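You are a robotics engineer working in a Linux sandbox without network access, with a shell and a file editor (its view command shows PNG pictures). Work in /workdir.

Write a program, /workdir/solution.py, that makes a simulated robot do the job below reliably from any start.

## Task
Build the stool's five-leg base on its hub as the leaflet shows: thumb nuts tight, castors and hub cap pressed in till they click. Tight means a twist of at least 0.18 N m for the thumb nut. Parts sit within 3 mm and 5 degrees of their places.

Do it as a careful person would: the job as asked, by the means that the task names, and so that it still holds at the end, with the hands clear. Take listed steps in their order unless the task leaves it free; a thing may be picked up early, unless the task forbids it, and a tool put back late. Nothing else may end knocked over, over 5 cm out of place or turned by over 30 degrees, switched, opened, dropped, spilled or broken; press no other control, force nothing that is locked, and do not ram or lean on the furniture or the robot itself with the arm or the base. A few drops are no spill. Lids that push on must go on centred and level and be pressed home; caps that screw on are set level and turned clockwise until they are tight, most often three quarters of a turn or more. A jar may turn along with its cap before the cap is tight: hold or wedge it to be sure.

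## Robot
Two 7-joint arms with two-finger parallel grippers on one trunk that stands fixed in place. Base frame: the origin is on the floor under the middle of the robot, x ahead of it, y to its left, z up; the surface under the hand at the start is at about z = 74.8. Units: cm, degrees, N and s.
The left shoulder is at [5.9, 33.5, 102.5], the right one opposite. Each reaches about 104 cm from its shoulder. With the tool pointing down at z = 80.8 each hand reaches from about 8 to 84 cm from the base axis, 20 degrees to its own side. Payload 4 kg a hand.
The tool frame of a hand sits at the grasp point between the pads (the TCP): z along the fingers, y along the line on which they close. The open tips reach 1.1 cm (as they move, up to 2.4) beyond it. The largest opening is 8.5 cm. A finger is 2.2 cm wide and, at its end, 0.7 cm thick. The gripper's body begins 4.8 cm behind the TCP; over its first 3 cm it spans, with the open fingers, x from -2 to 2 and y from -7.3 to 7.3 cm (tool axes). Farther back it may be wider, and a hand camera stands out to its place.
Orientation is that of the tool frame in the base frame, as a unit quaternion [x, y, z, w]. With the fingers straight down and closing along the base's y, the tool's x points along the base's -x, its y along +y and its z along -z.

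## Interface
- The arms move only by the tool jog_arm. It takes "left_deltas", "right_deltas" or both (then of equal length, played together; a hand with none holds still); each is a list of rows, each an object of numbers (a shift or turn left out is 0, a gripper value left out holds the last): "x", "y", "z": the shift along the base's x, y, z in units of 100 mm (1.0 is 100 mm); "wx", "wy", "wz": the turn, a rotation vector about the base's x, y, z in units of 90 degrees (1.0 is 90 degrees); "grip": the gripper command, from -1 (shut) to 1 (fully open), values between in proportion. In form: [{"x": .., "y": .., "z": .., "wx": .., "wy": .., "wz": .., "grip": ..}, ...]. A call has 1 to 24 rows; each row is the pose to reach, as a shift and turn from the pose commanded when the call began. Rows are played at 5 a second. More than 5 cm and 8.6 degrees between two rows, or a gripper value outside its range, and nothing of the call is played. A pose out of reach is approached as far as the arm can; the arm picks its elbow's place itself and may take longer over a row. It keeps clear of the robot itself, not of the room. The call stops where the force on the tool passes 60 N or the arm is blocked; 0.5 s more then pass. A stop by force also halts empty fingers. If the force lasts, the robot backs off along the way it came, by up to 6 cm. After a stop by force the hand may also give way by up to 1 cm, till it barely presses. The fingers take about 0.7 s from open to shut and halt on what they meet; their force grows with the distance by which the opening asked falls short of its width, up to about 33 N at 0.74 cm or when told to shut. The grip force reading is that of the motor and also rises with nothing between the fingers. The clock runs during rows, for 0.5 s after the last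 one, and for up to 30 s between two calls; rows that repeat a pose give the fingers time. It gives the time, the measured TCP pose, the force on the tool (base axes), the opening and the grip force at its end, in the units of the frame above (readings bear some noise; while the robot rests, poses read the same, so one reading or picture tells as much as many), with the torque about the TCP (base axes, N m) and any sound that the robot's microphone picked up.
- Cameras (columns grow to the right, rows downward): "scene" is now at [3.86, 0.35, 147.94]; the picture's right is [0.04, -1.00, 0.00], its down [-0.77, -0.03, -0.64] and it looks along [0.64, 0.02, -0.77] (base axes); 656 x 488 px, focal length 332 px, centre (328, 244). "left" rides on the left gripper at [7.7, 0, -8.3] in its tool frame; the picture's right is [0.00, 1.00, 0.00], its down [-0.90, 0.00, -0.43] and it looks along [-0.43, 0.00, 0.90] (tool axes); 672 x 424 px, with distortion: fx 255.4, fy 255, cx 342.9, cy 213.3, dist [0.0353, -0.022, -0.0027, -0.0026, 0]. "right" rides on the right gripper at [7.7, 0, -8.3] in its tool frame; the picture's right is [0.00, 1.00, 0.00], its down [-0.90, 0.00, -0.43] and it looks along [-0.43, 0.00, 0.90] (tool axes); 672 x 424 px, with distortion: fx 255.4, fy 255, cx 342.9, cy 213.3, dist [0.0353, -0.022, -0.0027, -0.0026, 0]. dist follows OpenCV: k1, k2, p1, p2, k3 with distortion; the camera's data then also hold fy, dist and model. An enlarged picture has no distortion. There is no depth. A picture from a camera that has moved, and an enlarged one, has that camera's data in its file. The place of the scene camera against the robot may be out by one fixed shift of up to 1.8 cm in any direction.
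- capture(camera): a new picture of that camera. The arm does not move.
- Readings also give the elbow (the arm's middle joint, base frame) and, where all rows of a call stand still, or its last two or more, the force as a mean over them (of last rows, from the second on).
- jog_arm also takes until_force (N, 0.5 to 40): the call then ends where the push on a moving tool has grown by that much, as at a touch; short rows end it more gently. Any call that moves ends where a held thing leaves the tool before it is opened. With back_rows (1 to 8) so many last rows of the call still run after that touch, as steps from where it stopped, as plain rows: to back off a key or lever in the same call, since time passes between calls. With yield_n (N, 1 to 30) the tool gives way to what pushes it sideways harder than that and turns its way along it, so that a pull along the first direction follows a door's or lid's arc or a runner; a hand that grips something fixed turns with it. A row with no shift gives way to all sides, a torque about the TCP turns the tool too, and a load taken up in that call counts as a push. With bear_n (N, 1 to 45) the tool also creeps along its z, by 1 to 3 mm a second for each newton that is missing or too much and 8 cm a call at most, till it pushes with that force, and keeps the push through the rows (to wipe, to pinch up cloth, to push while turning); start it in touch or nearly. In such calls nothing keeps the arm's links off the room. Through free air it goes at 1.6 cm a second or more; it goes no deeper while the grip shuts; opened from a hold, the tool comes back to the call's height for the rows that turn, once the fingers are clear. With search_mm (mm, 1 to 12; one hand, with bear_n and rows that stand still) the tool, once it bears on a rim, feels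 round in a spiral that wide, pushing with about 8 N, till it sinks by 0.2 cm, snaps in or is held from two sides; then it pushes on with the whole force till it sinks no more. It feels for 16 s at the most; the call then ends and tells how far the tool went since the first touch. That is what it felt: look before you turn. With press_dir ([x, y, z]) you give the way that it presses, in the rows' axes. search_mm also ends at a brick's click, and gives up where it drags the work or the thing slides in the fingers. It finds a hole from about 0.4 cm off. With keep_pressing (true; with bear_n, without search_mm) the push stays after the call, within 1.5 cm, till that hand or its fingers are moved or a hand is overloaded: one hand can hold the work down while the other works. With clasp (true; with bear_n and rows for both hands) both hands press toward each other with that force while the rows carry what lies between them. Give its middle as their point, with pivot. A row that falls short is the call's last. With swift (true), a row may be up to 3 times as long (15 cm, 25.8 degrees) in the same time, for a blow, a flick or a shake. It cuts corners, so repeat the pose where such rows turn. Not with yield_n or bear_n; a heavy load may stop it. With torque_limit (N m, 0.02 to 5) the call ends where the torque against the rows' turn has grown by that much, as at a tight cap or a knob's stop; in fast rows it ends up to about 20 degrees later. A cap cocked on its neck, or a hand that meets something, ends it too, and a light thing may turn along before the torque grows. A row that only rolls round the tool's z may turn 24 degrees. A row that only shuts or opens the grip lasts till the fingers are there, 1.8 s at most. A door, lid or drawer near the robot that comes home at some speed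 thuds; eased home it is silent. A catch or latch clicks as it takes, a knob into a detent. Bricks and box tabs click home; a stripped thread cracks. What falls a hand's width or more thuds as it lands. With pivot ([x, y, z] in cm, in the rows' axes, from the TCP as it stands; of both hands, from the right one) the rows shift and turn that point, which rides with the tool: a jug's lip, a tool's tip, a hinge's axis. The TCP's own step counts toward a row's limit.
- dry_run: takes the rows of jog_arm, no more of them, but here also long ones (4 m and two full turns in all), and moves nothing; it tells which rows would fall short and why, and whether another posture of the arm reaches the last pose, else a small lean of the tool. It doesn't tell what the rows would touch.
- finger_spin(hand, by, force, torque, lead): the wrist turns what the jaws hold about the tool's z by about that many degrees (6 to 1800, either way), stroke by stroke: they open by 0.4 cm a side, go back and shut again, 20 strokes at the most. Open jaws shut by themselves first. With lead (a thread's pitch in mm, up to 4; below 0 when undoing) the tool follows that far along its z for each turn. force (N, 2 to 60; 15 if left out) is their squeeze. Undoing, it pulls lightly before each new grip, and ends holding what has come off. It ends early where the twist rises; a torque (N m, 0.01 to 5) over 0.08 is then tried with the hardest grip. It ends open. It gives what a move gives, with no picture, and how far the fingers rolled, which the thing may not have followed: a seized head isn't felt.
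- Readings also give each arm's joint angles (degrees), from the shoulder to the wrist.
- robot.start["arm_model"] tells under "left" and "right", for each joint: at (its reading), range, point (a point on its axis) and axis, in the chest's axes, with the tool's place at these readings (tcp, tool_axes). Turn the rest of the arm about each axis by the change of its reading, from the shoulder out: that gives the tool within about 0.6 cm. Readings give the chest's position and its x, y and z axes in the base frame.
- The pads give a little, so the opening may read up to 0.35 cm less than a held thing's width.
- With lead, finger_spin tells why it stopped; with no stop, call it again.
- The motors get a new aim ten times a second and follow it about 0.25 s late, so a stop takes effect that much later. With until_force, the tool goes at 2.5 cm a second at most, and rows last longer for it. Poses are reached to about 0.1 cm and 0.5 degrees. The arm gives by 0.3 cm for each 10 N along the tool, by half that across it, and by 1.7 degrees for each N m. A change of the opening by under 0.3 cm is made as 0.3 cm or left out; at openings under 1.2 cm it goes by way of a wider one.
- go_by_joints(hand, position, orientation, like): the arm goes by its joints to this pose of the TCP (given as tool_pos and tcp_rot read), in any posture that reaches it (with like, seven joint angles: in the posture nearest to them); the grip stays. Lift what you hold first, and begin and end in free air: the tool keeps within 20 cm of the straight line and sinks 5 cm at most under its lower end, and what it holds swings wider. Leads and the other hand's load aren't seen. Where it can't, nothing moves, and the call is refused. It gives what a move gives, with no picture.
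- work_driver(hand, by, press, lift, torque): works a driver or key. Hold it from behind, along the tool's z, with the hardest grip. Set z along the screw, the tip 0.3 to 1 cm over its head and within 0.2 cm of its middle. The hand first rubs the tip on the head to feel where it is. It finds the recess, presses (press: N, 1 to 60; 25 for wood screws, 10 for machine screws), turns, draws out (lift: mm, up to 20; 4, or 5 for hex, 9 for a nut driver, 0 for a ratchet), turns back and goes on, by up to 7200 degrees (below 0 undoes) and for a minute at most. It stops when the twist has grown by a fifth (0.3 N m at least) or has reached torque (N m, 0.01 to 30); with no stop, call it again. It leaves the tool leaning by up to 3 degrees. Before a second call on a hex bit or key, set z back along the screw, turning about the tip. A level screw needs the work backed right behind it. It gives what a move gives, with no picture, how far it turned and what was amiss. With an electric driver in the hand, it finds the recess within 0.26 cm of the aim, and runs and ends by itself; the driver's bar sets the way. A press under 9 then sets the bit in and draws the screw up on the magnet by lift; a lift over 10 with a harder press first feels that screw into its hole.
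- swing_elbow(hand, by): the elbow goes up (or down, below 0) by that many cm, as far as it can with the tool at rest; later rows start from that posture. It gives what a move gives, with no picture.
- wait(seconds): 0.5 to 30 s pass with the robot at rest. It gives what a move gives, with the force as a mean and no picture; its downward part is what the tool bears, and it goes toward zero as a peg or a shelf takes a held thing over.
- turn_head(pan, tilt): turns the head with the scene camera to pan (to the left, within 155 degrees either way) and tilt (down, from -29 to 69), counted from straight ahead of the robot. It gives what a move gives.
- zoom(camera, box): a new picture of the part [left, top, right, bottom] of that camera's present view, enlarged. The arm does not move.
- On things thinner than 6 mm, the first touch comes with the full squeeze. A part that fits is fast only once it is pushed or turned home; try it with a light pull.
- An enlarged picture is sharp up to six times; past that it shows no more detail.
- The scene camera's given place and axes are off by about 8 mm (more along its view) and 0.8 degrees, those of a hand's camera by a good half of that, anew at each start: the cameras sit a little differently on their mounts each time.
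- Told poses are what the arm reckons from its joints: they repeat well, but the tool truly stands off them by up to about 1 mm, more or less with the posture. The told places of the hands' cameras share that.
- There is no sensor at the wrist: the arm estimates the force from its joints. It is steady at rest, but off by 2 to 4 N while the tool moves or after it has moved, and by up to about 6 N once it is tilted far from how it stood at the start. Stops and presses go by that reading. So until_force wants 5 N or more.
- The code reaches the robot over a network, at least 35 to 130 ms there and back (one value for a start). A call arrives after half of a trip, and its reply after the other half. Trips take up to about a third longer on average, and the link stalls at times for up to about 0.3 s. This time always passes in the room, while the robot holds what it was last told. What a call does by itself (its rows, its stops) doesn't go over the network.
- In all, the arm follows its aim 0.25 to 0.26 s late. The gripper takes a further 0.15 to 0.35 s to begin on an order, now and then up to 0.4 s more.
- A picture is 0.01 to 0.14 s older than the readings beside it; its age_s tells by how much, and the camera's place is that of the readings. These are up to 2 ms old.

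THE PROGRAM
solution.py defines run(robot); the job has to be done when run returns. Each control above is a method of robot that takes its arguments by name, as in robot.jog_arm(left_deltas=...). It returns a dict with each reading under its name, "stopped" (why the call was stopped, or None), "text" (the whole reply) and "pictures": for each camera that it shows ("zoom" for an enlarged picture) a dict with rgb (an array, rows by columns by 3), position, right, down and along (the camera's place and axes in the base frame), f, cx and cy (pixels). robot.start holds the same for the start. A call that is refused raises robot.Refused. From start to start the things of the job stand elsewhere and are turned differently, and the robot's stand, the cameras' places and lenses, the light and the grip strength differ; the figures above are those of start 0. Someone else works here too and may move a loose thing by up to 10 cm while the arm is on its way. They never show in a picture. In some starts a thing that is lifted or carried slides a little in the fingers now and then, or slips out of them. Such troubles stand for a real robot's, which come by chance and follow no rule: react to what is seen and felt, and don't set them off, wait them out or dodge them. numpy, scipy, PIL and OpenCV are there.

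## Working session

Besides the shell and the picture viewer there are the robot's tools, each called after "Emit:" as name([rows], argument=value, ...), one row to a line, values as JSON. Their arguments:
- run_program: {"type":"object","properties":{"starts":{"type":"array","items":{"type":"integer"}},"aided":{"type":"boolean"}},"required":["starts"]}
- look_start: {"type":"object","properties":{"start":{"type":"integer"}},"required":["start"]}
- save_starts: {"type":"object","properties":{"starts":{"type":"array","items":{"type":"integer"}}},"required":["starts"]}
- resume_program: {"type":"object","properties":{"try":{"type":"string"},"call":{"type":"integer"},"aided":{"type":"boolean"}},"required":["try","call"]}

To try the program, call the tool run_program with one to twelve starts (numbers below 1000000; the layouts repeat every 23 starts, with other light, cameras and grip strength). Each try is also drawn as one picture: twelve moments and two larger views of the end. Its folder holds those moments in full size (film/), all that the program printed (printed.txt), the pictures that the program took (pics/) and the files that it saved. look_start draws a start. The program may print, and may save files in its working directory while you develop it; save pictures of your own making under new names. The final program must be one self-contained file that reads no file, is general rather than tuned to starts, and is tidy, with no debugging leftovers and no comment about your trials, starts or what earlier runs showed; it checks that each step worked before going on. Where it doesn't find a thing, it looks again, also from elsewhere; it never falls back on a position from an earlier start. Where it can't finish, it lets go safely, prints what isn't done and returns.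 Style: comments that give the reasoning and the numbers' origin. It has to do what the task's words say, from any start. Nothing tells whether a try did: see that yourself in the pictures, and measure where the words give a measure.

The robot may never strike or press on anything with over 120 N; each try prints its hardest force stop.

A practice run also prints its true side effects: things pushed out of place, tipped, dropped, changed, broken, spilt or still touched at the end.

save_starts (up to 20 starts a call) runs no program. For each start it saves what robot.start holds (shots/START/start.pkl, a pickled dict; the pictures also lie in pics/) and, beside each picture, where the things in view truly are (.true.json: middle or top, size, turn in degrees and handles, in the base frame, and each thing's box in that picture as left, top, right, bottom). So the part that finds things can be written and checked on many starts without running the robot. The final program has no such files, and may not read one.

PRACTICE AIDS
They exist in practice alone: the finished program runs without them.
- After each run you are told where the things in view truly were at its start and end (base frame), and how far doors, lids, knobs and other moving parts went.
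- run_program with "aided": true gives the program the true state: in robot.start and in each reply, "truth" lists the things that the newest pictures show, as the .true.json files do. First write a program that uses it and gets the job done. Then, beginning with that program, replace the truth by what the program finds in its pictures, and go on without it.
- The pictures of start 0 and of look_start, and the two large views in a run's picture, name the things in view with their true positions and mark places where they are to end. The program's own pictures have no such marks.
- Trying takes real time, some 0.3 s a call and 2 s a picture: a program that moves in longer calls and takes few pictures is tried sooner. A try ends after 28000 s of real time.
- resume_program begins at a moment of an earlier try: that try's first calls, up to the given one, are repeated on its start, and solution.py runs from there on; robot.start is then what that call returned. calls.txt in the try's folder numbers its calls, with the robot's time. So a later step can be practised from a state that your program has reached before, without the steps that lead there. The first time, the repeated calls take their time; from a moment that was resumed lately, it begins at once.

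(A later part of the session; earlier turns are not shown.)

```bash
cd /workdir; cat dev/p50_robot.py
```

```text
# ----------------------------------------------------------------------------------------------
# The arms
# ----------------------------------------------------------------------------------------------

SHOULDER = np.array([5.9, 33.5, 102.5])  # the left one, from the task's text
UPPER_ARM, FOREARM, HAND = 42.1, 31.4, 31.0  # from the arm's model; the hand runs from the wrist to the TCP
GIVE = 0.03  # cm per N along the tool, from the task's text
HOVER = 8.0  # this far back along the fingers, the hand camera has the grasp point in the middle of its picture

Posture = collections.namedtuple("Posture", "stretch bend twist roll azimuth")


class Setback(Exception):
    """A step went otherwise than planned."""


def tool_pose(coordinates):
    """The tool's pose from seven numbers: position, lean from upright as a rotation vector, and the camera's heading."""
    coordinates = np.asarray(coordinates, float)
    return nudge(coordinates[..., :6]) @ turn(EZ, coordinates[..., 6]) @ turn(EX, 180)


def tool_coordinates(T):
    lean = swing(-EZ, T[:3, 2])
    return np.array([*T[:3, 3], *step_of(lean)[3:], heading((inverse(lean) @ T)[:3, 0])])


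def lean_of(T):
    return angle_between(T[..., :3, 2], -EZ)


def in_steps(corners, length, degrees=7.5):
    """Tool poses along straight lines through these coordinates, the first left out, at most so far apart."""
    steps = []
    for a, b in zip(corners, corners[1:]):
        turning = np.linalg.norm((b - a)[3:6]) + abs((b - a)[6])
        count = int(max(np.linalg.norm((b - a)[:3]) / length, turning / degrees)) + 1
        steps.extend(np.linspace(a, b, count + 1)[1:])
    return tool_pose(steps)


@functools.lru_cache(None)
def gripper_points(closed, opened):
    """Points on the fingers, as they stand at both openings, and points on the rest of the hand."""
    def thinned(pieces, spacing):
        shape = Shape(pieces, spacing)
        points = np.vstack([pieces[0][0].reshape(-1, 3), pieces[1][0].reshape(-1, 3), shape.corners, shape.edge_points])
        return points[np.unique(np.round(points / spacing), axis=0, return_index=True)[1]]

    return np.vstack([thinned(finger_pieces(opening), 0.7) for opening in {closed, opened}]), thinned(body_pieces(), 2.0)


def headroom(heights, T, closed, opened, margin):
    """How far the gripper stays above the map at tool poses T, with the margin to the sides."""
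    fingers, body = gripper_points(round(closed, 1), round(opened, 1))
    return -np.maximum(heights.rise(carried(T, fingers), margin).max(-1), heights.rise(carried(T, body), 1.0).max(-1) + 0.6)


class Link:
    """Passes calls to the robot and keeps its newest readings."""

    def __init__(self, robot):
        self.robot, self.readings, self.sounds = robot, robot.start, []

    def call(self, control, **arguments):
        try:
            reply = getattr(self.robot, control)(**arguments)
        except self.robot.Refused as refusal:
            raise Setback(f"{control} was refused: {refusal}") from refusal
        if "left_tool_pos" in reply:
            self.readings = reply
        self.sounds.append(str(reply.get("heard", "")))
        return reply

    def has_clicked(self):
        return any("snap" in sound or "click" in sound for sound in self.sounds)

    def picture(self, camera, boxes, **known):
        """A whole picture, and enlarged parts of it. boxes(picture) gives their corners in pixels."""
        picture = Picture(camera, self.call("capture", camera=camera.name)["pictures"][camera.name], **known)
        size = np.array(picture.tiles[0][1].shape[1::-1], float)
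        for low, high in boxes(picture):
            # A zoom keeps the picture's proportions, and shows no more detail beyond six times.
            half = size / 2 * np.clip(np.max((high - low) / size), 1 / 6, 0.9)
            middle = np.clip((low + high) / 2, half, size - half)
            reply = self.call("zoom", camera=camera.name, box=[*map(float, middle - half), *map(float, middle + half)])
            picture.add(reply["pictures"]["zoom"])
        return picture


class Arm:
    def __init__(self, link, name):
        self.link, self.name, self.camera = link, name, Camera(name)
        self.side = 1 if name == "left" else -1
        self.shoulder = SHOULDER * (1, self.side, 1)
        self.gripping = False
        self.offset = np.zeros(3)  # makes the told places of the two arms agree
        # Beside the table and out of the head's view of it, with the last joint well inside its range.
        self.parking = tool_pose([28, 60 * self.side, 104, 0, 0, 0, -10 * self.side])

    def reading(self, what):
        return self.link.readings[f"{self.name}_{what}"]

    @property
    def tool(self):
        return pose(self.reading("tool_pos") + self.offset, Rotation.from_quat(self.reading("tcp_rot")).as_matrix())

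    @property
    def opening(self):
        return self.reading("grip_width")

    @property
    def holds_something(self):
        return self.gripping and self.opening > 1.8

    def posture(self, T):
        """How the arm would stand for these tool poses, with its elbow up and, as it likes it, a little outward."""
        x, z = T[..., :3, 0], T[..., :3, 2]
        line = T[..., :3, 3] - HAND * z - self.shoulder
        stretch, along = np.linalg.norm(line, axis=-1, keepdims=True), unit(line)
        up = unit(EZ - along * along[..., 2:])
        foot = (UPPER_ARM ** 2 - FOREARM ** 2 + stretch ** 2) / (2 * stretch)
        aside = unit(up + 0.15 * self.side * np.cross(up, along))
        elbow = foot * along + np.sqrt(np.maximum(UPPER_ARM ** 2 - foot ** 2, 1)) * aside
        forearm = line - elbow
        hinge = unit(np.cross(forearm, z))
        roll = np.degrees(np.arctan2(np.sum(x * hinge, -1), np.sum(x * np.cross(z, hinge), -1)))
        twist = angle_between(hinge, np.cross(elbow, forearm))
        return Posture(stretch[..., 0], angle_between(forearm, z), twist, roll, heading(line))

    def strain(self, T):
        """A cost that grows toward the ends of the joints' ranges, and is infinite beyond them."""
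        p = self.posture(T)
        # Each entry: a value, where it begins to be awkward, and where it ends. The hard ends keep a little
        # inside the arm's model: elbow 2 to 145 degrees, wrist bend 117, last joint 175.
        ranges = [(p.stretch, 66, 72.3), (-p.stretch, -33, -25.3), (p.bend, 95, 112), (p.twist, 60, 140), (np.abs(p.roll), 110, 150)]
        shares = np.array([np.maximum(0, (value - easy) / (end - easy)) for value, easy, end in ranges])
        return np.where(shares.max(0) > 1, np.inf, (shares ** 2).sum(0) + np.maximum(0, 25 - p.bend) / 25)

    def route(self, start, target, heights, load=np.zeros((0, 3)), roll=None):
        """The corners of a way that lifts the gripper and its load just enough to clear everything."""
        a, b = tool_coordinates(start), tool_coordinates(target)
        # The last joint can't pass its stop, so the hand may have to turn the long way round.
        now, then = self.posture(start), self.posture(target)
        expected = then.roll - (now.roll if roll is None else roll) + wrapped(then.azimuth - now.azimuth)
        b[6] = a[6] + expected + wrapped(b[6] - a[6] - expected)
        count = int(max(np.linalg.norm((b - a)[:3]) / 2.5, np.linalg.norm((b - a)[3:]) / 7)) + 1
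        line = np.linspace(a, b, count + 1)
        if count > 1:
            points = carried(tool_pose(line), np.vstack([*gripper_points(4.0, 8.5), load]))
            rise = heights.rise(points, 1.6)
            # The wall is no thing to go over. Any loose thing that isn't on the map is under 6 cm high.
            rise = np.maximum(np.where(rise < 50, rise, 0) + 1.5, heights.table_height + 6 - points[..., 2])
            need = ndimage.maximum_filter1d(line[:, 2] + rise.max(1), 3)
            line[:, 2] = np.maximum(line[:, 2], np.minimum(np.maximum.accumulate(need), np.maximum.accumulate(need[::-1])[::-1]))
        corners = np.vstack([a, line, b])
        return corners[np.append(True, np.abs(np.diff(corners, axis=0)).max(1) > 0)]

    @property
    def roll(self):
        return -self.side * self.reading("joint angles")[6]

    def rows(self, start, poses):
        shifts = (poses[:, :3, 3] - start[:3, 3]) / 10
        turns = step_of(poses @ inverse(start))[:, 3:] / 90
        return [dict(zip(("x", "y", "z", "wx", "wy", "wz"), map(float, row))) for row in np.hstack([shifts, turns])]

    def jog(self, rows, **options):
        reply = self.link.call("jog_arm", **{f"{self.name}_deltas": rows}, **options)
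        if "left the tool" in (reply["stopped"] or ""):
            self.gripping = False
            raise Setback("a part slipped out of the fingers")
        return reply

    def play(self, poses, **options):
        """Moves through the poses, and tells whether that went to the end."""
        start = self.tool
        # 23 rows turn by less than half a turn, so that their rotation vectors don't jump.
        for part in np.array_split(poses, (len(poses) + 22) // 23):
            if self.jog(self.rows(start, part), **options)["stopped"]:
                return False
            start = part[-1]
        return True

    def is_at(self, target, length, degrees):
        return bool(are_near(self.tool, target, length, degrees))

    def move(self, target, step=1.5, **options):
        """Goes straight to a pose nearby, and tells whether it got there."""
        a, b = tool_coordinates(self.tool), tool_coordinates(target)
        b[6] = a[6] + wrapped(b[6] - a[6])
        return self.play(in_steps([a, b], step, 5), **options) and self.is_at(target, 0.5, 3)

    def move_exactly(self, target):
        """A second move takes out what the first one has left over."""
        return self.move(target) and (self.is_at(target, 0.025, 0.2) or self.move(target))

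    def travel(self, target, heights, load=np.zeros((0, 3))):
        corners = self.route(self.tool, target, heights, load, self.roll)
        if len(corners) > 1 and not (self.play(in_steps(corners, 3.0)) and self.is_at(target, 0.7, 3)):
            raise Setback(f"the {self.name} arm fell short of a pose")

    def can_follow(self, targets, heights):
        """Asks the robot whether it would reach these poses one after the other."""
        corners = [tool_coordinates(self.tool)]
        for k, target in enumerate(targets):
            route = self.route(targets[k - 1] if k else self.tool, target, heights, roll=None if k else self.roll)
            route[:, 6] += 360 * np.round((corners[-1][6] - route[0, 6]) / 360)
            corners.extend(route[np.unique(np.linspace(0, len(route) - 1, 7).round().astype(int))[1:]])
        rows = self.rows(self.tool, tool_pose(corners[1:]))
        return not any("short" in key for key in self.link.call("dry_run", **{f"{self.name}_deltas": rows}))

    def grip(self, opening):
        """Sets the fingers' opening; 0 is the hardest grip."""
        self.gripping = opening == 0
        self.jog([{"grip": float(min(opening / 4.25 - 1, 1))}])

    def look(self, scene, point, radius):
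        """A picture from where the hand is, with what lies within the radius of the point enlarged."""
        def boxes(picture):
            middle = picture.pixels(picture.slopes(point))
            half = picture.tiles[0][0]["f"] * radius / np.linalg.norm(point - picture.eye)
            return [(middle - half, middle + half)]

        gripper = gripper_shape(round(self.opening, 1)), self.tool
        picture = self.link.picture(self.camera, boxes, offset=self.offset, gripper=gripper)
        picture.set_balance(scene)
        return picture

    def viewpoints(self, point, distance, heights):
        """Tool poses in reach and in free air from which the camera looks at the point, with their strains."""
        leans = np.vstack([np.zeros(3)] + [carried(turn(EZ, np.arange(0.0, 360, 45)), lean * EX) for lean in (20, 35)])
        poses = tool_pose([[*point, *lean, yaw] for lean in leans for yaw in range(0, 360, 30)])
        # The camera's place and way in the tool frame are those of the task's text.
        poses = poses @ pose(-np.array([7.7, 0, -8.3]) - distance * np.array([-0.43, 0, 0.9]))
        strain = self.strain(poses) + lean_of(poses) / 40
        good = np.isfinite(strain) & (headroom(heights, poses, 8.5, 8.5, 1.6) > 3)
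        return poses[good], strain[good]

    def park(self, heights):
        if self.is_at(self.parking, 1, 5):
            return
        try:
            self.travel(self.parking, heights)
        except Setback:
            # The arm has wound itself into an odd posture; these are the joint angles of the usual one.
            self.move(shift(z=max(0, heights.table_height + 30 - self.tool[2, 3])) @ self.tool)
            self.link.call("go_by_joints", hand=self.name, position=self.parking[:3, 3].tolist(),
                           orientation=Rotation.from_matrix(self.parking[:3, :3]).as_quat().tolist(),
                           like=[-50, 6, 0, 101, 0, 73, 61])
        if abs(self.reading("joint angles")[4]) > 8:
            # The elbow drifts outward as the arm works, and the planner counts on it being up.
            self.link.call("swing_elbow", hand=self.name, by=15)
```

```bash
cd /workdir; cat dev/p60_planner.py
```

```text
# ----------------------------------------------------------------------------------------------
# Planning: which part to take, with which hand and grip, and where to put it
# ----------------------------------------------------------------------------------------------

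Grips = collections.namedtuple("Grips", "holds picks widths costs")
Spot = collections.namedtuple("Spot", "pose base")  # base: the fixed thing that takes the part there, or None
Move = collections.namedtuple("Move", "cost thing arm hold pick width spare spot")

ALL_ROUND = np.arange(0.0, 360, 15)


def grips(centre, closing, approach, width, bites, pitches=(0,), cost=0.0, askew=0):
    """Grips that close along one line through a part: the tool's pose in the part's frame, when it holds and when it picks.

    A bite is how far the fingertips reach past that line; the first is the best. The tool is pitched about
    the line. Askew, it is also rolled when it picks, and the closing pads turn the part square.
    """
    frame = pose(centre, np.column_stack([np.cross(closing, approach), closing, approach]))
    for (rank, bite), pitch, flip in itertools.product(enumerate(bites), pitches, (0, 180)):
        at, back = frame @ turn(EY, pitch), shift(z=bite - fingertip(width)) @ turn(EZ, flip)
        yield at @ back, at @ turn(EX, askew) @ back, width, cost + 0.4 * rank


def leg_grips():
    for x, cost in ((4.5, 0.0), (6.3, 0.15), (8.2, 0.4), (3.2, 0.5), (10.0, 0.8)):
        width = 3.2 - 0.09 * max(0, x - 2.7)
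        yield from grips((x, 0, 1.2), EY, -EZ, width, (0.7, 0.35, 0), (0, 15, -15, 30, -30, 45, -45), cost)
        # These are for legs that lie almost out of reach, on their backs or on their sides.
        for askew in (12, -12, 22, -22):
            yield from grips((x, 0, 1.2), EY, -EZ, width, (0.1, -0.3), (0, 15, -15, 30, -30), cost + 2 + abs(askew) / 12, askew)
        yield from grips((x, 0, 1.2), EY, EZ, width, (0, 0.6), (0, 20, -20), cost)
        for side in (EY, -EY):
            yield from grips((x, 0, 1.2), EZ, side, LEG_HEIGHT, (-0.2, 0.6), (0, 20, -20), cost)


def ring_grips():
    """By the outside of the collar, with the fingertips just over the plate."""
    for closing in turn(EZ, np.arange(0.0, 180, 12))[:, :3, 0]:
        yield from grips((0, 0, 0.8), closing, -EZ, 5.72, (0.33,))
        yield from grips((0, 0, 0.8), closing, -EZ, 5.72, (0.15,), (10, -10), 1.5)


def nut_grips():
    """By the knob. The fingertips have to stay over the hub's tube when the nut is home."""
    for closing in turn(EZ, ALL_ROUND[:12])[:, :3, 0]:
        yield from grips((0, 0, 1.85), closing, -EZ, 2.6, (0.53, 0.25), ALL_ROUND)


def castor_grips():
    # Across the wheels' faces: the grip for pressing it in.
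    yield from grips((-0.3, 0, 0), EY, -EZ, 4.4, (1.2, 0.6), ALL_ROUND)
    # From the neck to the end of the hood: pitched by 45 degrees, this stands a lying castor up.
    yield from grips((-0.12, 0, -0.45), EX, -EZ, 4.8, (1.3, 0.7), ALL_ROUND, 0.2)
    # From the hood to the tread, to get a lying castor out of a tight place. Near the stem only the upper wheel will do.
    for side in (EY, -EY):
        for angle, bites in ((30, (-0.9,)), (60, (-0.9,)), (90, (-0.9,)), (120, (0.3, -0.6)), (150, (0.3, -0.6))):
            closing = turn(EY, -angle)[:3, 0]
            pitches = (0,) if angle < 90 else (0, 15, -15, 30, -30)
            yield from grips(0.15 * closing, closing, side, 4.3, bites, pitches, 1.0 if angle > 90 else 1.6)


def cap_grips():
    for closing in turn(EZ, ALL_ROUND[:12])[:, :3, 0]:
        yield from grips((0, 0, 1.3), closing, -EZ, 4.7, (0.3, 0, -0.3), ALL_ROUND)


GRIPS = {kind: Grips(*map(np.array, zip(*family())))
         for kind, family in ((LEG, leg_grips), (RING, ring_grips), (NUT, nut_grips), (CASTOR, castor_grips), (CAP, cap_grips))}
# How much wider than the part the fingers open, their margin to the sides, and the cost of having no more room.
FITS = ((2.0, 0.6, 0.0), (1.3, 0.4, 0.7), (0.8, 0.2, 1.8), (0.6, 0, 4.0))
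LETTING_GO = 0.9  # the fingers open by this much to let go
STEEPEST = 58  # beyond this lean the gripper's body comes too near the table


def spun(kind, spots):
    """The spots with every turn about the part's axis that makes no difference to it."""
    turns = FIFTHS if kind is RING else turn(EZ, np.arange(0.0, 360, 30)) if kind.round else [np.eye(4)]
    return [Spot(spot.pose @ T, spot.base) for spot in spots for T in turns]


def is_seat(spot):
    return spot.base is not None and spot.base.kind is not KIT


def distance_to_segments(points, starts, ends):
    points, starts, spans = points[..., None, :2], starts[:, :2], (ends - starts)[:, :2]
    share = np.clip(np.sum((points - starts) * spans, -1) / np.sum(spans * spans, -1), 0, 1)
    return np.linalg.norm(points - starts - share[..., None] * spans, axis=-1).min(-1)


class Planner:
    def __init__(self, scene, arms):
        self.scene, self.arms = scene, arms
        self.shunned = []  # tool poses at which something has failed

    def heights(self, *without):
        return Heights(self.scene, [thing for thing in self.scene.things if thing not in without])

    def seats(self, kind):
        """The places for this kind of part in the finished base that are still empty."""
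        stand = self.scene.all(STAND)[0]
        studs = stand.pose @ FIFTHS @ shift(STUD_CIRCLE)
        if kind is CASTOR:
            # The leaflet shows the wheels trailing outward. Before the legs are in, their seats stand for them.
            legs = [leg for leg in self.scene.all(LEG) if leg.fixed]
            legs = legs if len(legs) == LEG.count else [Thing(LEG, T) for T in studs]
            spots = [Spot(leg.pose @ shift(LEG_LENGTH + STEM_OFFSET, 0, LEG_HEIGHT + STEM_COLLAR), leg) for leg in legs]
        else:
            poses = {LEG: studs, RING: [stand.pose @ shift(z=LEG_HEIGHT)], NUT: studs @ shift(z=LEG_HEIGHT + RING_PLATE),
                     CAP: [stand.pose @ shift(z=TUBE_TOP - CAP_PLUG)]}[kind]
            spots = [Spot(T, stand) for T in poses]
        seated = [thing.pose[:3, 3] for thing in self.scene.all(kind) if thing.fixed]
        return [spot for spot in spots if all(np.linalg.norm(at - spot.pose[:3, 3]) > 2.5 for at in seated)]

    def holes(self):
        """The poses of a castor that stands in the kit's rail."""
        return [Spot(kit.pose @ hole @ turn(EZ, yaw) @ shift(STEM_OFFSET, 0, STEM_COLLAR), kit)
                for kit in self.scene.all(KIT) for hole in RAIL_HOLES for yaw in ALL_ROUND]

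    def hole_of(self, thing):
        """The spot in the rail that a thing stands in, or None."""
        for kit in self.scene.all(KIT) if thing.kind is CASTOR else []:
            collar = carried(thing.pose, (-STEM_OFFSET, 0, -STEM_COLLAR))
            if thing.pose[2, 2] > 0.95 and np.linalg.norm((kit.pose @ RAIL_HOLES)[:, :3, 3] - collar, axis=1).min() < 1:
                return Spot(thing.pose, kit)
        return None

    def in_the_way(self, points, margin=0):
        """Whether points lie where the legs, or castors in the rail, would leave no room for the fingers."""
        stand = self.scene.all(STAND)[0].pose
        tips = carried(stand @ FIFTHS, (STUD_CIRCLE + LEG_LENGTH, 0, 0))
        near = distance_to_segments(points, np.tile(stand[:3, 3], (5, 1)), tips) < 6.5 + margin
        for kit in self.scene.all(KIT):
            holes = (kit.pose @ RAIL_HOLES)[:, :3, 3]
            near = near | (distance_to_segments(points, holes[:1], holes[-1:]) < 5.5 + margin)
        return near

    def clearings(self, thing, heights):
        """Some level, free places for a thing, spread out, and those nearest to the hub first."""
        radius = thing.kind.shape.radius
        points = square(56, 2.5).reshape(-1, 3) + (60, 0, 0)
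        points = points[(self.scene.within_table(points) > radius + 4) & ~self.in_the_way(points, 1)]
        flat, room = round(radius, 1), round(radius + 2.5, 1)
        points[:, 2] = heights.rise(points, flat)
        # The kit's pins are low enough for the fingers to stay over them.
        points = points[(heights.rise(points, -flat) > -0.05) & (heights.rise(points, room) < 0.9) & (points[:, 2] < heights.table_height + 1)]
        hub = self.scene.all(STAND)[0].pose[:3, 3]
        chosen = []
        for point in sorted(points, key=lambda p: np.linalg.norm(p - hub) + 0.5 * np.linalg.norm(p - thing.centre)):
            if all(np.linalg.norm(point - other) > 7 for other in chosen):
                chosen.append(point)
        return chosen[:16]

    def lying(self, kind, attitudes, places):
        """Spots for a kind of part to lie in these attitudes, turned any way, at these places."""
        spots = []
        for attitude in attitudes:
            middle, low = carried(attitude, kind.shape.middle), carried(attitude, kind.shape.corners)[:, 2].min()
            base = turn(EZ, np.arange(0.0, 360, 30)) @ shift(-middle[0], -middle[1], -low) @ attitude
            spots += [Spot(T, None) for place in places for T in pose(place) @ base]
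        return spots

    def effort(self, arm, T):
        """The cost of working at tool poses T, with the hand also backing off along its fingers, and rising."""
        cost = np.where(lean_of(T) < STEEPEST, (lean_of(T) / 40) ** 2, np.inf)
        for poses, weight in ((T, 1.0), (T @ shift(z=-HOVER), 0.3), (shift(z=6) @ T, 0.3)):
            open_ = np.isfinite(cost)
            cost[open_] += weight * arm.strain(poses[open_])
        for owner, failed in self.shunned:
            cost += 4 * (owner is arm) * are_near(T, failed, 3, 20)
        return cost

    def picks(self, arm, kind, T, heights):
        """The numbers of the grips by which an arm can take a part at T, their costs, and the fingers' spare opening."""
        family = GRIPS[kind]
        at = T @ family.picks
        # A camera that hangs low sees the part from the side, which tells its place badly.
        cost = family.costs + self.effort(arm, at) + 0.8 * np.maximum(0, -at[:, 2, 0])
        spare = np.zeros(len(cost))
        for width in np.unique(family.widths):
            left = np.flatnonzero(np.isfinite(cost) & (family.widths == width))
            for extra, margin, price in FITS:
                if len(left):
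                    poses = np.stack([at[left], at[left] @ shift(z=-HOVER / 2), at[left] @ shift(z=-HOVER)])
                    clear = headroom(heights, poses, width, width + extra, margin).min(0) > 0.12
                    cost[left[clear]] += price
                    spare[left[clear]] = extra
                    left = left[~clear]
        index = np.flatnonzero(spare)
        return index, cost[index], spare[index]

    def deliveries(self, arm, kind, index, spots):
        """The cost of setting a part down, for each of these grips and each spot."""
        poses = np.array([spot.pose for spot in spots]) @ GRIPS[kind].holds[index, None]
        lean = lean_of(poses)
        cost = self.effort(arm, poses)
        if is_seat(spots[0]):
            # A nut is turned about the tool's axis, and a push fit wants a straight push.
            cost[lean > {NUT: 1, CAP: 1, CASTOR: 32}.get(kind, STEEPEST)] = np.inf
            cost += lean / 30
            if kind is CASTOR:
                cost[GRIPS[kind].widths[index] != 4.4] = np.inf
        return cost

    def moves(self, thing, spots, heights, now=True):
        """The ways to take a thing to one of the spots in one go, the cheapest first.

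        If that isn't for now, what stands at the spots is left out of account.
        """
        kind, family = thing.kind, GRIPS[thing.kind]
        body = kind.shape.edge_points[::4]
        if now and spots and spots[0].base:
            # A part may touch what is fixed at its spot, but nothing loose.
            rises = heights.loose.rise(carried(np.array([spot.pose for spot in spots]), body), 0.4).max(1)
            spots = [spot for spot, rise in zip(spots, rises) if rise < 0]
        if not spots:
            return
        covered = heights.loose.rise(carried(thing.pose, body), -0.2).max() > 0.5
        distance = np.linalg.norm(np.array([spot.pose[:3, 3] for spot in spots]) - thing.centre, axis=1)
        options = []
        for arm in self.arms:
            index, cost, spare = self.picks(arm, kind, thing.pose, heights)
            cost += 3 * covered + 0.8 * arm.is_at(arm.parking, 1, 5)
            # Keep to a plan that the hand is already poised for.
            cost -= 1.5 * is_poised(arm, thing.pose @ family.picks[index])
            total = cost[:, None] + self.deliveries(arm, kind, index, spots) + 0.01 * distance
            options += [(total[g, s], arm, index[g], spare[g], s) for g, s in np.argwhere(np.isfinite(total))]
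        for cost, arm, g, spare, s in sorted(options, key=lambda option: option[0])[:2000]:
            if not now or room_to_let_go(heights, spots[s].pose @ family.holds[g], family.widths[g]):
                yield Move(cost, thing, arm, family.holds[g], thing.pose @ family.picks[g], family.widths[g], spare, spots[s])

    def direct(self, thing, spots, *without):
        return next(self.moves(thing, spots, self.heights(thing, *without)), None)

    def by_way_of(self, thing, stops, spots, now):
        """The move to one of the stops that is best when the move on to one of the spots is counted too."""
        heights, best, tried = self.heights(thing), None, set()
        for move in self.moves(thing, stops, heights):
            if len(tried) >= (25 if best else 120) or (best and move.cost > best.cost):
                break
            if id(move.spot) not in tried:
                tried.add(id(move.spot))
                onward = next(self.moves(Thing(thing.kind, move.spot.pose), spots, heights, now), None)
                if onward:
                    best = cheapest([best, move._replace(cost=move.cost + onward.cost)])
        return best

    def stage(self, thing, now):
        """A move that brings a thing nearer to being seated: to the rail, to a free place, or more upright."""
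        kind, seats = thing.kind, spun(thing.kind, self.seats(thing.kind))
        move = kind is CASTOR and self.by_way_of(thing, self.holes(), seats, now)
        if move:
            return move
        places = self.clearings(thing, self.heights(thing))
        stops = self.lying(kind, [turn(EX, 90), turn(EX, -90)] if kind is CASTOR else [np.eye(4)], places)
        move = self.by_way_of(thing, stops, self.holes() if kind is CASTOR else seats, now)
        if move:
            return move._replace(cost=move.cost + 3 * (kind is CASTOR))
        # Let go of it tipped as far toward upright as the arm can manage, and it falls on that way.
        attitude, tilt = pose(rotation=thing.pose[:3, :3]), angle_between(thing.pose[:3, 2], EZ)
        axes = [unit(np.cross(attitude[:3, 2], EZ))] if tilt < 150 else (attitude @ turn(EZ, np.arange(0.0, 360, 45)))[:, :3, 0]
        for by in (angle for angle in (105, 90, 75, 60, 45) if angle < tilt):
            move = self.direct(thing, self.lying(kind, turn(axes, np.full(len(axes), by)) @ attitude, places[:4]))
            if move:
                return move._replace(cost=move.cost + 12)
        return None

    def unblock(self, things, spots):
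        """A move that takes away a loose thing which keeps one of the things from being taken, or from its spot."""
        for thing in things:
            places = np.array([thing.centre] + [spot.pose[:3, 3] for spot in spots])
            distance = {other: np.linalg.norm(places - other.centre, axis=1).min() for other in self.scene.loose() if other is not thing}
            for other in sorted(distance, key=distance.get)[:3]:
                if distance[other] < 15 and ((spots and self.direct(thing, spots, other)) or self.hems_in(other, thing)):
                    move = self.stage(other, False)
                    if move:
                        return move
        return None

    def hems_in(self, other, thing):
        """Whether there are far more ways to take a thing once the other is gone."""
        counts = [sum(len(self.picks(arm, thing.kind, thing.pose, heights)[0]) for arm in self.arms)
                  for heights in (self.heights(thing), self.heights(thing, other))]
        return counts[1] > 2 * counts[0]

    def next_move(self, kind):
        """The next move toward seating one more part of this kind, or None if there is none."""
        # Things are cleared away while the legs don't yet hem them in; the small ones first, before the rail fills.
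        clutter = [thing for thing in self.scene.loose() if thing.kind in PARTS[PARTS.index(kind) + 1:]
                   and thing.kind is not RING and self.in_the_way(thing.centre) and not self.hole_of(thing)]
        things, spots = self.scene.loose(kind), spun(kind, self.seats(kind))
        return (cheapest(self.stage(thing, False) for thing in clutter if thing.kind is not CASTOR)
                or cheapest(self.stage(thing, False) for thing in clutter if thing.kind is CASTOR)
                or cheapest(self.direct(thing, spots) for thing in things)
                or cheapest(self.stage(thing, True) for thing in things)
                or self.unblock(clutter, []) or self.unblock(things, spots))


def cheapest(moves):
    return min(filter(None, moves), key=lambda move: move.cost, default=None)


def is_poised(arm, picks):
    """Whether the hand hovers before these poses, near enough to go straight to them."""
    return are_near(picks @ shift(z=-HOVER), arm.tool, 2.5, 18)


def room_to_let_go(heights, T, width):
    poses = np.stack([T, T @ shift(z=-HOVER / 2), T @ shift(z=-HOVER)])
    return headroom(heights, poses, width, width + LETTING_GO, 0.2).min() > 0
```

```bash
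cd /workdir; cat dev/p70_job.py dev/z_log.py
```

```text
# ----------------------------------------------------------------------------------------------
# The job
# ----------------------------------------------------------------------------------------------

# How far above its place a part first meets its counterpart, and how far above it a light push leaves it:
# a nut on the first thread, a castor or the cap on its catch.
ENTRY = {LEG: STUD_TOP, RING: TUBE_TOP - LEG_HEIGHT, NUT: STUD_TOP - LEG_HEIGHT - RING_PLATE, CASTOR: STEM_LENGTH, CAP: CAP_PLUG}
SHORT_OF_HOME = {LEG: 0.3, RING: 0.3, NUT: 0.74, CASTOR: 0.55, CAP: 0.45}
PUSHES = {CASTOR: (24, 30), CAP: (15, 22, 30)}  # N; the task says that push fits take up to 30
TWIST = 0.26  # N m: the task's 0.18, and a margin for the error of the wrist's reading
DOWNWARD = [0, 0, -1]


class Job:
    def __init__(self, robot):
        self.link, self.scene, self.head = Link(robot), Scene(), Camera("scene")
        self.arms = [Arm(self.link, "left"), Arm(self.link, "right")]
        self.planner = Planner(self.scene, self.arms)
        self.last_look = None
        self.sought = None  # what was missing when the robot last looked everywhere

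    def use(self, arm):
        """Only one arm is over the table at a time."""
        for other in self.arms:
            if other is not arm:
                other.park(self.planner.heights())

    # Looking round

    def head_picture(self):
        def boxes(picture):
            picture.set_balance(self.scene)
            self.scene.find_table(picture)
            picture.set_balance(self.scene)
            corners = picture.pixels(picture.slopes(np.column_stack([self.scene.table, [self.scene.table_height] * 4])))
            low, high = np.maximum(corners.min(0), 0), np.minimum(corners.max(0), picture.tiles[0][1].shape[1::-1])
            size = (high - low) / (3, 2)
            return [(low + size * k - 4, low + size * (k + np.ones(2)) + 4) for k in np.ndindex(3, 2)]

        self.use(None)
        return self.link.picture(self.head, boxes)

    def read_table(self, picture):
        middle = np.array([*self.scene.table.mean(0), self.scene.table_height])
        self.scene.search(picture, FIXTURES, middle, 70)
        picture.set_balance(self.scene)
        self.scene.refresh(picture, middle, 65)

    def view(self, arm, point, distance, radius):
        """A picture of a point from the easiest place to see it from, or None if there is no such place."""
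        self.use(arm)
        heights = self.planner.heights()
        poses, strain = arm.viewpoints(point, distance, heights)
        if not len(poses):
            return None
        arm.travel(poses[np.argmin(strain)], heights)
        return arm.look(self.scene, point, radius)

    def look_everywhere(self):
        """With the head, and then with the hands from close by for as long as a part is missing."""
        self.read_table(self.head_picture())
        hub = self.scene.all(STAND)[0].pose[:3, 3]
        points = square(7, 20).reshape(-1, 3) + hub
        points = points[self.scene.within_table(points) > 0]
        for point in sorted(points, key=lambda p: (p[1] > hub[1], np.linalg.norm(p - hub))):
            if self.scene.missing(PARTS):
                picture = self.view(self.arms[int(point[1] <= hub[1])], point, 28, 15)
                if picture:
                    self.scene.refresh(picture, point, 13)
        self.sought = len(self.scene.things)

    def calibrate(self, arm, first):
        """Finds where the hand's camera truly sits, from views of the hub with the hand turned and leaning every way."""
        scene, stand, heights = self.scene, self.scene.all(STAND)[0], self.planner.heights()
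        hub, views = stand.pose[:3, 3], []
        for distance in (29, 22, 29, 22, 29, 22):
            poses, cost = arm.viewpoints(hub, distance, heights)
            if views:
                cost -= np.min([angle_between(poses[:, :3, 0], T[:3, 0]) / 60 + angle_between(poses[:, :3, 2], T[:3, 2]) / 25
                                for T in views], 0)
            views += [poses[np.argmin(cost)]] if len(poses) else []
        self.use(arm)
        pictures = []
        for T in sorted(views, key=lambda T: arm.posture(T).roll):
            try:
                arm.travel(T, heights)
            except Setback:
                pass  # a view from nearby serves as well
            pictures.append(arm.look(scene, hub, 9))
        if first:
            # The head's camera may be 3 cm out. From here on everything is reckoned as this arm sees it.
            self.move_scene(fit(scene, pictures, stand, stand.pose, leeway(2, (0, 0, 2)), (4, 4, 3, 2, 1.5), count=200) @ inverse(stand.pose))
            for picture in pictures:
                picture.set_balance(scene)
        T = fit(scene, pictures, stand, stand.pose, leeway(1, (0, 0, 1)) if first else leeway(0.2, 0),
                (2, 2, 1.5, 1, 0.7, 0.5, 0.3, 0.2, 0.15, 0.1, 0.1), leeway(0.7, 0.7), 500)
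        shown, length = np.sum([edge_evidence(scene, picture, stand, T) for picture in pictures], 0)
        if shown < 0.35 * length:
            arm.camera.mount = np.eye(4)
            raise Setback(f"the {arm.name} camera's pictures of the hub don't agree")
        if first:
            self.move_scene(T @ inverse(stand.pose))
        else:
            arm.offset += (stand.pose - T)[:3, 3]

    def move_scene(self, T):
        for thing in self.scene.things:
            thing.pose = T @ thing.pose
        self.scene.table = carried(T, np.column_stack([self.scene.table, np.zeros(4)]))[:, :2]
        self.scene.table_height += T[2, 3]

    def get_ready(self, pan):
        scene = self.scene
        scene.things.clear()
        self.head.mount = np.eye(4)
        self.link.call("turn_head", pan=pan, tilt=50)
        picture = self.head_picture()
        self.read_table(picture)
        if not scene.all(STAND):
            raise Setback("the hub isn't to be seen")
        stand = scene.all(STAND)[0]
        seen_at = stand.pose
        for arm in self.arms:
            self.calibrate(arm, arm is self.arms[0])
        # With the hub known, the head's camera can be set right too, and its picture read again.
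        self.head.mount = inverse(picture.told) @ stand.pose @ inverse(seen_at) @ picture.told
        fit(scene, [picture], stand, stand.pose, leeway(0, 0), (1, 0.7, 0.5, 0.3, 0.2), leeway(1, 0.7), 500)
        scene.things[:] = [stand]
        scene.find_table(picture)
        self.read_table(picture)
        for kit in scene.all(KIT):
            picture = self.view(self.arms[int(kit.pose[1, 3] < 0)], kit.pose[:3, 3] + RAIL_TOP * EZ, 27, 17)
            if picture:
                kit.pose = fit(scene, [picture], kit, kit.pose, leeway((1, 1, 0), (0, 0, 1)), (1, 0.7, 0.4, 0.25, 0.15), count=600)

    # Moving a part

    def inspect(self, move):
        """Brings the hand to hover before a part and looks at it from there, since it may have been moved."""
        arm, thing = move.arm, move.thing
        self.use(arm)
        if abs(arm.opening - move.width - move.spare) > 0.3:
            arm.grip(move.width + move.spare)
        try:
            arm.travel(move.pick @ shift(z=-HOVER), self.planner.heights())
        except Setback:
            self.planner.shunned.append((arm, move.pick))
            return
        self.last_look = arm.look(self.scene, thing.centre, thing.kind.shape.radius + 2)
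        self.scene.refresh(self.last_look, thing.centre, 13)
        if not any(self.is_confirmed(other) and np.linalg.norm(other.centre - thing.centre) < 12 for other in self.scene.loose(thing.kind)):
            self.planner.shunned.append((arm, move.pick))

    def is_confirmed(self, thing):
        return thing.seen_in is self.last_look and thing.edges > 0.4

    def take(self, move):
        arm = move.arm
        if abs(arm.opening - move.width - move.spare) > 0.15:
            arm.grip(move.width + move.spare)
        arm.move(move.pick @ shift(z=-HOVER + 0.5))
        # The force reading wanders while the arm moves, so one stop doesn't prove an obstacle.
        arrived = arm.move(move.pick, 0.35, until_force=8) or arm.move(move.pick, 0.2, until_force=7)
        if arrived:
            if not arm.is_at(move.pick, 0.04, 0.3):
                arm.move(move.pick)
            arm.grip(0)
            if abs(arm.opening - move.width) < 0.4:
                arm.move(shift(z=1.5) @ arm.tool, 0.4)
                return True
            arm.grip(move.width + move.spare)
        arm.move(move.pick @ shift(z=-HOVER))
        return False

    def sight_in(self, arm, thing, hold, spot):
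        """From one picture over the spot: how the part sits in the fingers now, and where exactly it has to go."""
        kind, tool = thing.kind, arm.tool
        thing.pose = tool @ inverse(hold)
        picture = arm.look(self.scene, (thing.centre + spot.pose[:3, 3]) / 2, kind.shape.radius + 2.5)
        # The pads fix the part along their line. It can slide between them, most easily downward, and turn about that line.
        T = fit(self.scene, [picture], thing, thing.pose, leeway((0.08, 0.04, 0.15), (0.7, 1.5, 2), tool, tool), (0.3, 0.2, 0.12, 0.08))
        slid = fit(self.scene, [picture], thing, thing.pose, leeway((0.4, 0.05, 0.7), (3, 10, 5), tool, tool), (1, 1, 0.7, 0.4, 0.2, 0.12, 0.08))
        shares = [np.divide(*edge_evidence(self.scene, picture, thing, option)) for option in (T, slid)]
        if max(shares) < 0.3:
            raise Setback(f"the {kind.name} doesn't sit in the fingers as it should")
        thing.pose = slid if shares[1] > shares[0] + 0.08 else T
        goal = spot.pose
        if spot.base:
            # The arm's own reckoning is up to a millimetre out, and differently so in each posture.
            base = spot.base
            seen = fit(self.scene, [picture.cropped()], base, base.pose, leeway((0.12, 0.12, 0.03), (0, 0, 0.15)), (0.3, 0.2, 0.12, 0.08), count=1200)
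            goal = seen @ inverse(base.pose) @ goal
        if kind.round and kind is not RING:
            goal = goal @ turn(EZ, step_of(inverse(goal) @ thing.pose)[5])
        return inverse(thing.pose) @ tool, goal

    def lower(self, arm, kind, hold, goal, spot):
        """Sets a part down lightly, and tells whether it has gone as deep as it should."""
        def gap():
            return (arm.tool @ inverse(hold) - goal)[2, 3]

        arm.move_exactly(shift(z=(ENTRY[kind] if spot.base else 0) + 0.5) @ goal @ hold)
        arm.move(shift(z=-0.3) @ goal @ hold, 0.17, until_force=6)
        if spot.base and gap() > SHORT_OF_HOME[kind]:
            self.push(arm, 8, search_mm=3)
        return not spot.base or gap() < SHORT_OF_HOME[kind]

    def push(self, arm, force, **options):
        """Presses down, and then takes the push off again."""
        before = arm.reading("force")[2]
        arm.jog([{}] * (1 if options else 7), bear_n=force, press_dir=DOWNWARD, **options)
        arm.jog([{"z": GIVE * float(np.clip(arm.reading("force")[2] - before, 0, force)) / 10}])

    def fasten(self, arm, kind):
        """Turns a nut tight, or presses a castor or the cap till it clicks, and tells whether it did."""
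        if kind is NUT:
            arm.gripping = False  # the spin ends with the fingers open
            for _ in range(6):
                reply = self.link.call("finger_spin", hand=arm.name, by=1800, lead=1.0, torque=TWIST, force=15)
                if "torque" in (reply["stopped"] or ""):
                    return True
            return False
        for force in PUSHES.get(kind, ()):
            if not self.link.has_clicked():
                self.push(arm, force)
        return kind not in PUSHES or self.link.has_clicked()

    def let_go(self, arm, width):
        if arm.opening < width + LETTING_GO - 0.3:
            arm.grip(width + LETTING_GO)
        arm.move(arm.tool @ shift(z=-HOVER), 0.8)

    def deliver(self, move, spot):
        arm, thing, hold, kind = move.arm, move.thing, move.hold, move.thing.kind
        heights, above = self.planner.heights(thing), shift(z=(ENTRY[kind] if spot.base else 0) + 1.2)
        arm.travel(above @ spot.pose @ hold, heights, carried(inverse(hold), kind.shape.edge_points[::5]))
        for _ in range(3):
            hold, goal = self.sight_in(arm, thing, hold, spot)
            self.link.sounds.clear()
            if self.lower(arm, kind, hold, goal, spot):
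                break
            arm.move(above @ goal @ hold, 0.5)
        else:
            raise Setback(f"the {kind.name} doesn't go in")
        fast = is_seat(spot) and self.fasten(arm, kind)
        self.let_go(arm, move.width)
        thing.pose = goal
        self.last_look = picture = arm.look(self.scene, thing.centre, kind.shape.radius + 2.5)
        if fast and self.sits_at(picture, thing, goal):
            thing.pose, thing.fixed = spot.pose, True
        self.scene.refresh(picture, thing.centre, 13)

    def sits_at(self, picture, thing, goal):
        """Whether the picture shows a part at its place, within the task's 3 mm and 5 degrees."""
        T = fit(self.scene, [picture], thing, goal, leeway((0.15, 0.15, 0.3), (2, 2, 2)), (0.6, 0.4, 0.25, 0.15, 0.1))
        turned = turned_apart(thing.kind, T, goal)
        return self.scene.appraise(picture, thing.kind, T).likely and np.linalg.norm((T - goal)[:3, 3]) < 0.3 and turned < 5

    def transfer(self, move):
        arm, thing, planner = move.arm, move.thing, self.planner
        origin, goal = planner.hole_of(thing) or Spot(move.pick @ inverse(move.hold), None), move.spot.pose @ move.hold
        self.last_look = None
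        if not arm.can_follow([move.pick, goal], planner.heights(thing)):
            planner.shunned += [(arm, move.pick), (arm, goal)]
        elif not self.take(move):
            planner.shunned.append((arm, move.pick))
        else:
            try:
                self.deliver(move, move.spot)
            except Setback as setback:
                if not arm.holds_something:
                    raise
                print(f"{setback}; it goes back to be taken anew")
                planner.shunned.append((arm, goal))
                self.deliver(move, origin)

    def let_go_safely(self):
        """Any hand that still holds a part sets it down where it is; then the hands rise."""
        for arm in self.arms:
            if not arm.is_at(arm.parking, 1, 5):
                if arm.holds_something:
                    arm.move(shift(z=self.scene.table_height - arm.tool[2, 3]) @ arm.tool, 0.3, until_force=6)
                    arm.grip(arm.opening + LETTING_GO)
                arm.move(shift(z=max(0, self.scene.table_height + 14 - arm.tool[2, 3])) @ arm.tool)

    # The whole

    def unfinished(self):
        """The kinds of part that aren't all in place yet, in the leaflet's order."""
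        return [kind for kind in PARTS if sum(thing.fixed for thing in self.scene.all(kind)) < kind.count]

    def step(self):
        if self.scene.missing(PARTS) and len(self.scene.things) != self.sought:
            self.look_everywhere()
        move = self.planner.next_move(self.unfinished()[0])
        if move is None:
            raise Setback(f"there is no way to go on with the {self.unfinished()[0].name}")
        if self.is_confirmed(move.thing) and is_poised(move.arm, move.pick):
            self.transfer(move)
        else:
            self.inspect(move)

    def attempt(self, action, *arguments):
        """Does something, and tells whether it went without a setback."""
        try:
            action(*arguments)
        except Setback as setback:
            print(setback)
            return False
        return True

    def build(self):
        if not any(self.attempt(self.get_ready, pan) for pan in (0, -15, 15)):
            return
        setbacks = 0
        # A part takes two steps a move and seldom more than three moves; the limit only ends a vain circle.
        for _ in range(220):
            if not self.unfinished() or setbacks > 20:
                break
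            if not self.attempt(self.step):
                setbacks += 1
                self.attempt(self.let_go_safely)
                self.attempt(self.look_everywhere)


def run(robot):
    job = Job(robot)
    job.build()
    job.attempt(job.let_go_safely)
    job.attempt(job.use, None)
    for kind in job.unfinished():
        left = kind.count - sum(thing.fixed for thing in job.scene.all(kind))
        print(f"Not done: {kind.name}, {left} of {kind.count} not in place")
    if not job.unfinished():
        print("The base is built.")


# ======================= development logging (not part of the solution) =======================
import pickle as _pk, time as _tm, traceback as _tb, sys as _sys
np.set_printoptions(precision=2, suppress=True, linewidth=200)
_LOG = open('log.txt', 'w', buffering=1); _CALLS = open('calls.log', 'w', buffering=1)
_D = dict(n=0, job=None, truth=None, t0=_tm.time(), clock=0)
def _log(*a): print('#%d t%.0f' % (_D['n'], _D['clock']), *a, file=_LOG)
_print = print
def print(*a, **k):
    if 'file' not in k: _log('PRINT', *a)
    _print(*a, **k)
def _wrap(cls, name, before=None, after=None):
    f = getattr(cls, name)
    def g(self, *a, **k):
        c = before(self, *a, **k) if before else None
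        r = f(self, *a, **k)
        if after: after(self, r, c, *a, **k)
        return r
    setattr(cls, name, g)
def _after_call(self, r, c, control, **k):
    _D['n'] += 1; _D['clock'] = r.get('clock', _D['clock'])
    if r.get('truth'): _D['truth'] = r['truth']
    h = k.get('hand') or next((x[:-7] for x in k if x.endswith('_deltas')), None)
    opt = {a: b for a, b in k.items() if not a.endswith('_deltas') and a not in ('hand', 'box')}
    rows = k.get(str(h) + '_deltas')
    s = '%d t%.0f %s %s %s %s' % (_D['n'], _D['clock'], control, h or '', len(rows) if rows else '', opt or '')
    if rows and 'grip' in rows[0]: s += ' grip %.1f' % ((rows[0]['grip'] + 1) * 4.25)
    if h and h + '_tool_pos' in r: s += ' p%s F%s T%s w%s q%s' % (r[h + '_tool_pos'], r[h + '_force'], r[h + '_torque'], r[h + '_grip_width'], np.round(r[h + '_joint angles']).astype(int).tolist())
    ex = {a: b for a, b in r.items() if not a.startswith(('left_', 'right_', 'chest', 'head', 'stopped')) and 'allow' not in a and a not in ('text', 'pictures', 'clock', 'truth')}
    print(s, r.get('stopped') or '', ex or '', file=_CALLS)
    if r.get('heard'): _log('   heard', r['heard'])
    if any('short' in a for a in r): _log('   short', [b for a, b in r.items() if 'short' in a][0][-170:])
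    if r.get('stopped') and 'until_force' not in k and control != 'finger_spin': _log('   stopped', r['stopped'][:150], {a: b for a, b in ex.items() if 'went' in a})
    if control == 'finger_spin': _log('   spin', r.get('fingers rolled'), r.get('stopped'))
_wrap(Link, 'call', after=_after_call)
def _state():
    j = _D['job']
    return dict(things=[(t.kind.name, t.pose.copy(), t.fixed, t.edges) for t in j.scene.things], table=j.scene.table, h=j.scene.table_height)
def _after_pic(self, p, c, camera, boxes, **known):
    tiles = [dict(s, rgb=cv2.imencode('.png', s['rgb'])[1]) for s, _ in p.tiles]
    arm = next((a for a in _D['job'].arms if a.name == camera.name), None)
    p.tag = _D['n']
    _pk.dump(dict(_state(), tiles=tiles, cam=camera.name, mount=camera.mount, offset=known.get('offset', np.zeros(3)).copy(), tool=arm and arm.tool, opening=arm and arm.opening, truth=_D['truth']), open('look%04d.pkl' % _D['n'], 'wb'))
_wrap(Link, 'picture', after=_after_pic)
def _desc(t): return '%s%s/%.0f e%.2f' % (t.kind.name, t.centre.round(1), angle_between(t.pose[:3, 2], EZ), t.edges)
def _mv(m): return '%s %s -> %s%s c%.1f w%.1f+%.1f lean %.0f/%.0f' % (m.arm.name, _desc(m.thing), m.spot.base.kind.name if m.spot.base else 'free', m.spot.pose[:3, 3].round(0), m.cost, m.width, m.spare, lean_of(m.pick), lean_of(m.spot.pose @ m.hold))
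_wrap(Job, '__init__', after=lambda s, r, c, robot: _D.update(job=s))
_wrap(Job, 'inspect', before=lambda s, m: _log('inspect', _mv(m)))
_wrap(Job, 'transfer', before=lambda s, m: _log('TRANSFER', _mv(m)))
_wrap(Job, 'look_everywhere', before=lambda s: _log('look everywhere; missing', [k.name for k in s.scene.missing(PARTS)]))
_wrap(Job, 'take', after=lambda s, r, c, m: None if r and abs(m.arm.opening - m.width) < .15 else _log('   take', r, m.arm.opening))
_wrap(Job, 'calibrate', after=lambda s, r, c, arm, first: _log('calibrated', arm.name, step_of(arm.camera.mount), arm.offset, step_of(s.scene.all(STAND)[0].pose)))
_wrap(Job, 'read_table', after=lambda s, r, c, p: _log('table', len(s.scene.things), [_desc(t) for t in s.scene.things if t.edges < .4 or t.kind in FIXTURES]))
def _tr(kind, T):
    names = {LEG: 'stool leg', RING: 'clamp ring', NUT: 'thumb nut', CASTOR: 'stool castor', CAP: 'hub cap'}
    c = carried(T, {LEG: (6.25, 0, 1.2), CASTOR: (0, 0, -1.4), NUT: (0, 0, 1.2), RING: (0, 0, .6), CAP: (0, 0, .9)}[kind])
    L = [t for t in _D['truth'] or [] if t['name'] == names[kind]]
    if not L: return ''
    t = min(L, key=lambda t: np.linalg.norm(c - t['centre']))
    return 'true%s/%s' % ((np.array(t['centre']) - c).round(2), t['tilt'])
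def _after_sight(s, r, c, arm, thing, hold, spot):
    _log('   in hand', step_of(inverse(r[0]) @ hold), 'goal', (r[1] - spot.pose)[:3, 3], _tr(thing.kind, thing.pose))
_wrap(Job, 'sight_in', after=_after_sight)
_wrap(Job, 'lower', after=lambda s, r, c, arm, kind, hold, goal, spot: _log('   lower', r, step_of(inverse(goal) @ arm.tool @ inverse(hold)), 'F', arm.reading('force')))
_wrap(Job, 'sits_at', after=lambda s, r, c, p, thing, goal: _log('   sits', r, _tr(thing.kind, goal)))
def _before_refresh(s, p, c, r): return [(t.kind, t.pose.copy(), t.centre) for t in s.loose()], _tm.process_time()
def _after_refresh(s, r, c, p, centre, radius):
    old, t0 = c; out = []
    for t in s.loose():
        d = [np.linalg.norm(t.centre - x) for k, T, x in old if k is t.kind]
        if (not d or min(d) > .6) and len(old) > 0: out.append('new ' + _desc(t))
    for k, T, x in old:
        if not any(np.linalg.norm(t.centre - x) < .6 for t in s.loose(k)): out.append('gone %s%s' % (k.name, x.round(1)))
    if out or _tm.process_time() - t0 > 8: _log('   refresh %.0fs' % (_tm.process_time() - t0), '; '.join(out))
_wrap(Scene, 'refresh', before=_before_refresh, after=_after_refresh)
_run = run
def run(robot):
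    try: _run(robot)
    except BaseException:
        _log('CRASH', _tb.format_exc()); raise
    finally: _log('end real %.0f s' % (_tm.time() - _D['t0']))
```

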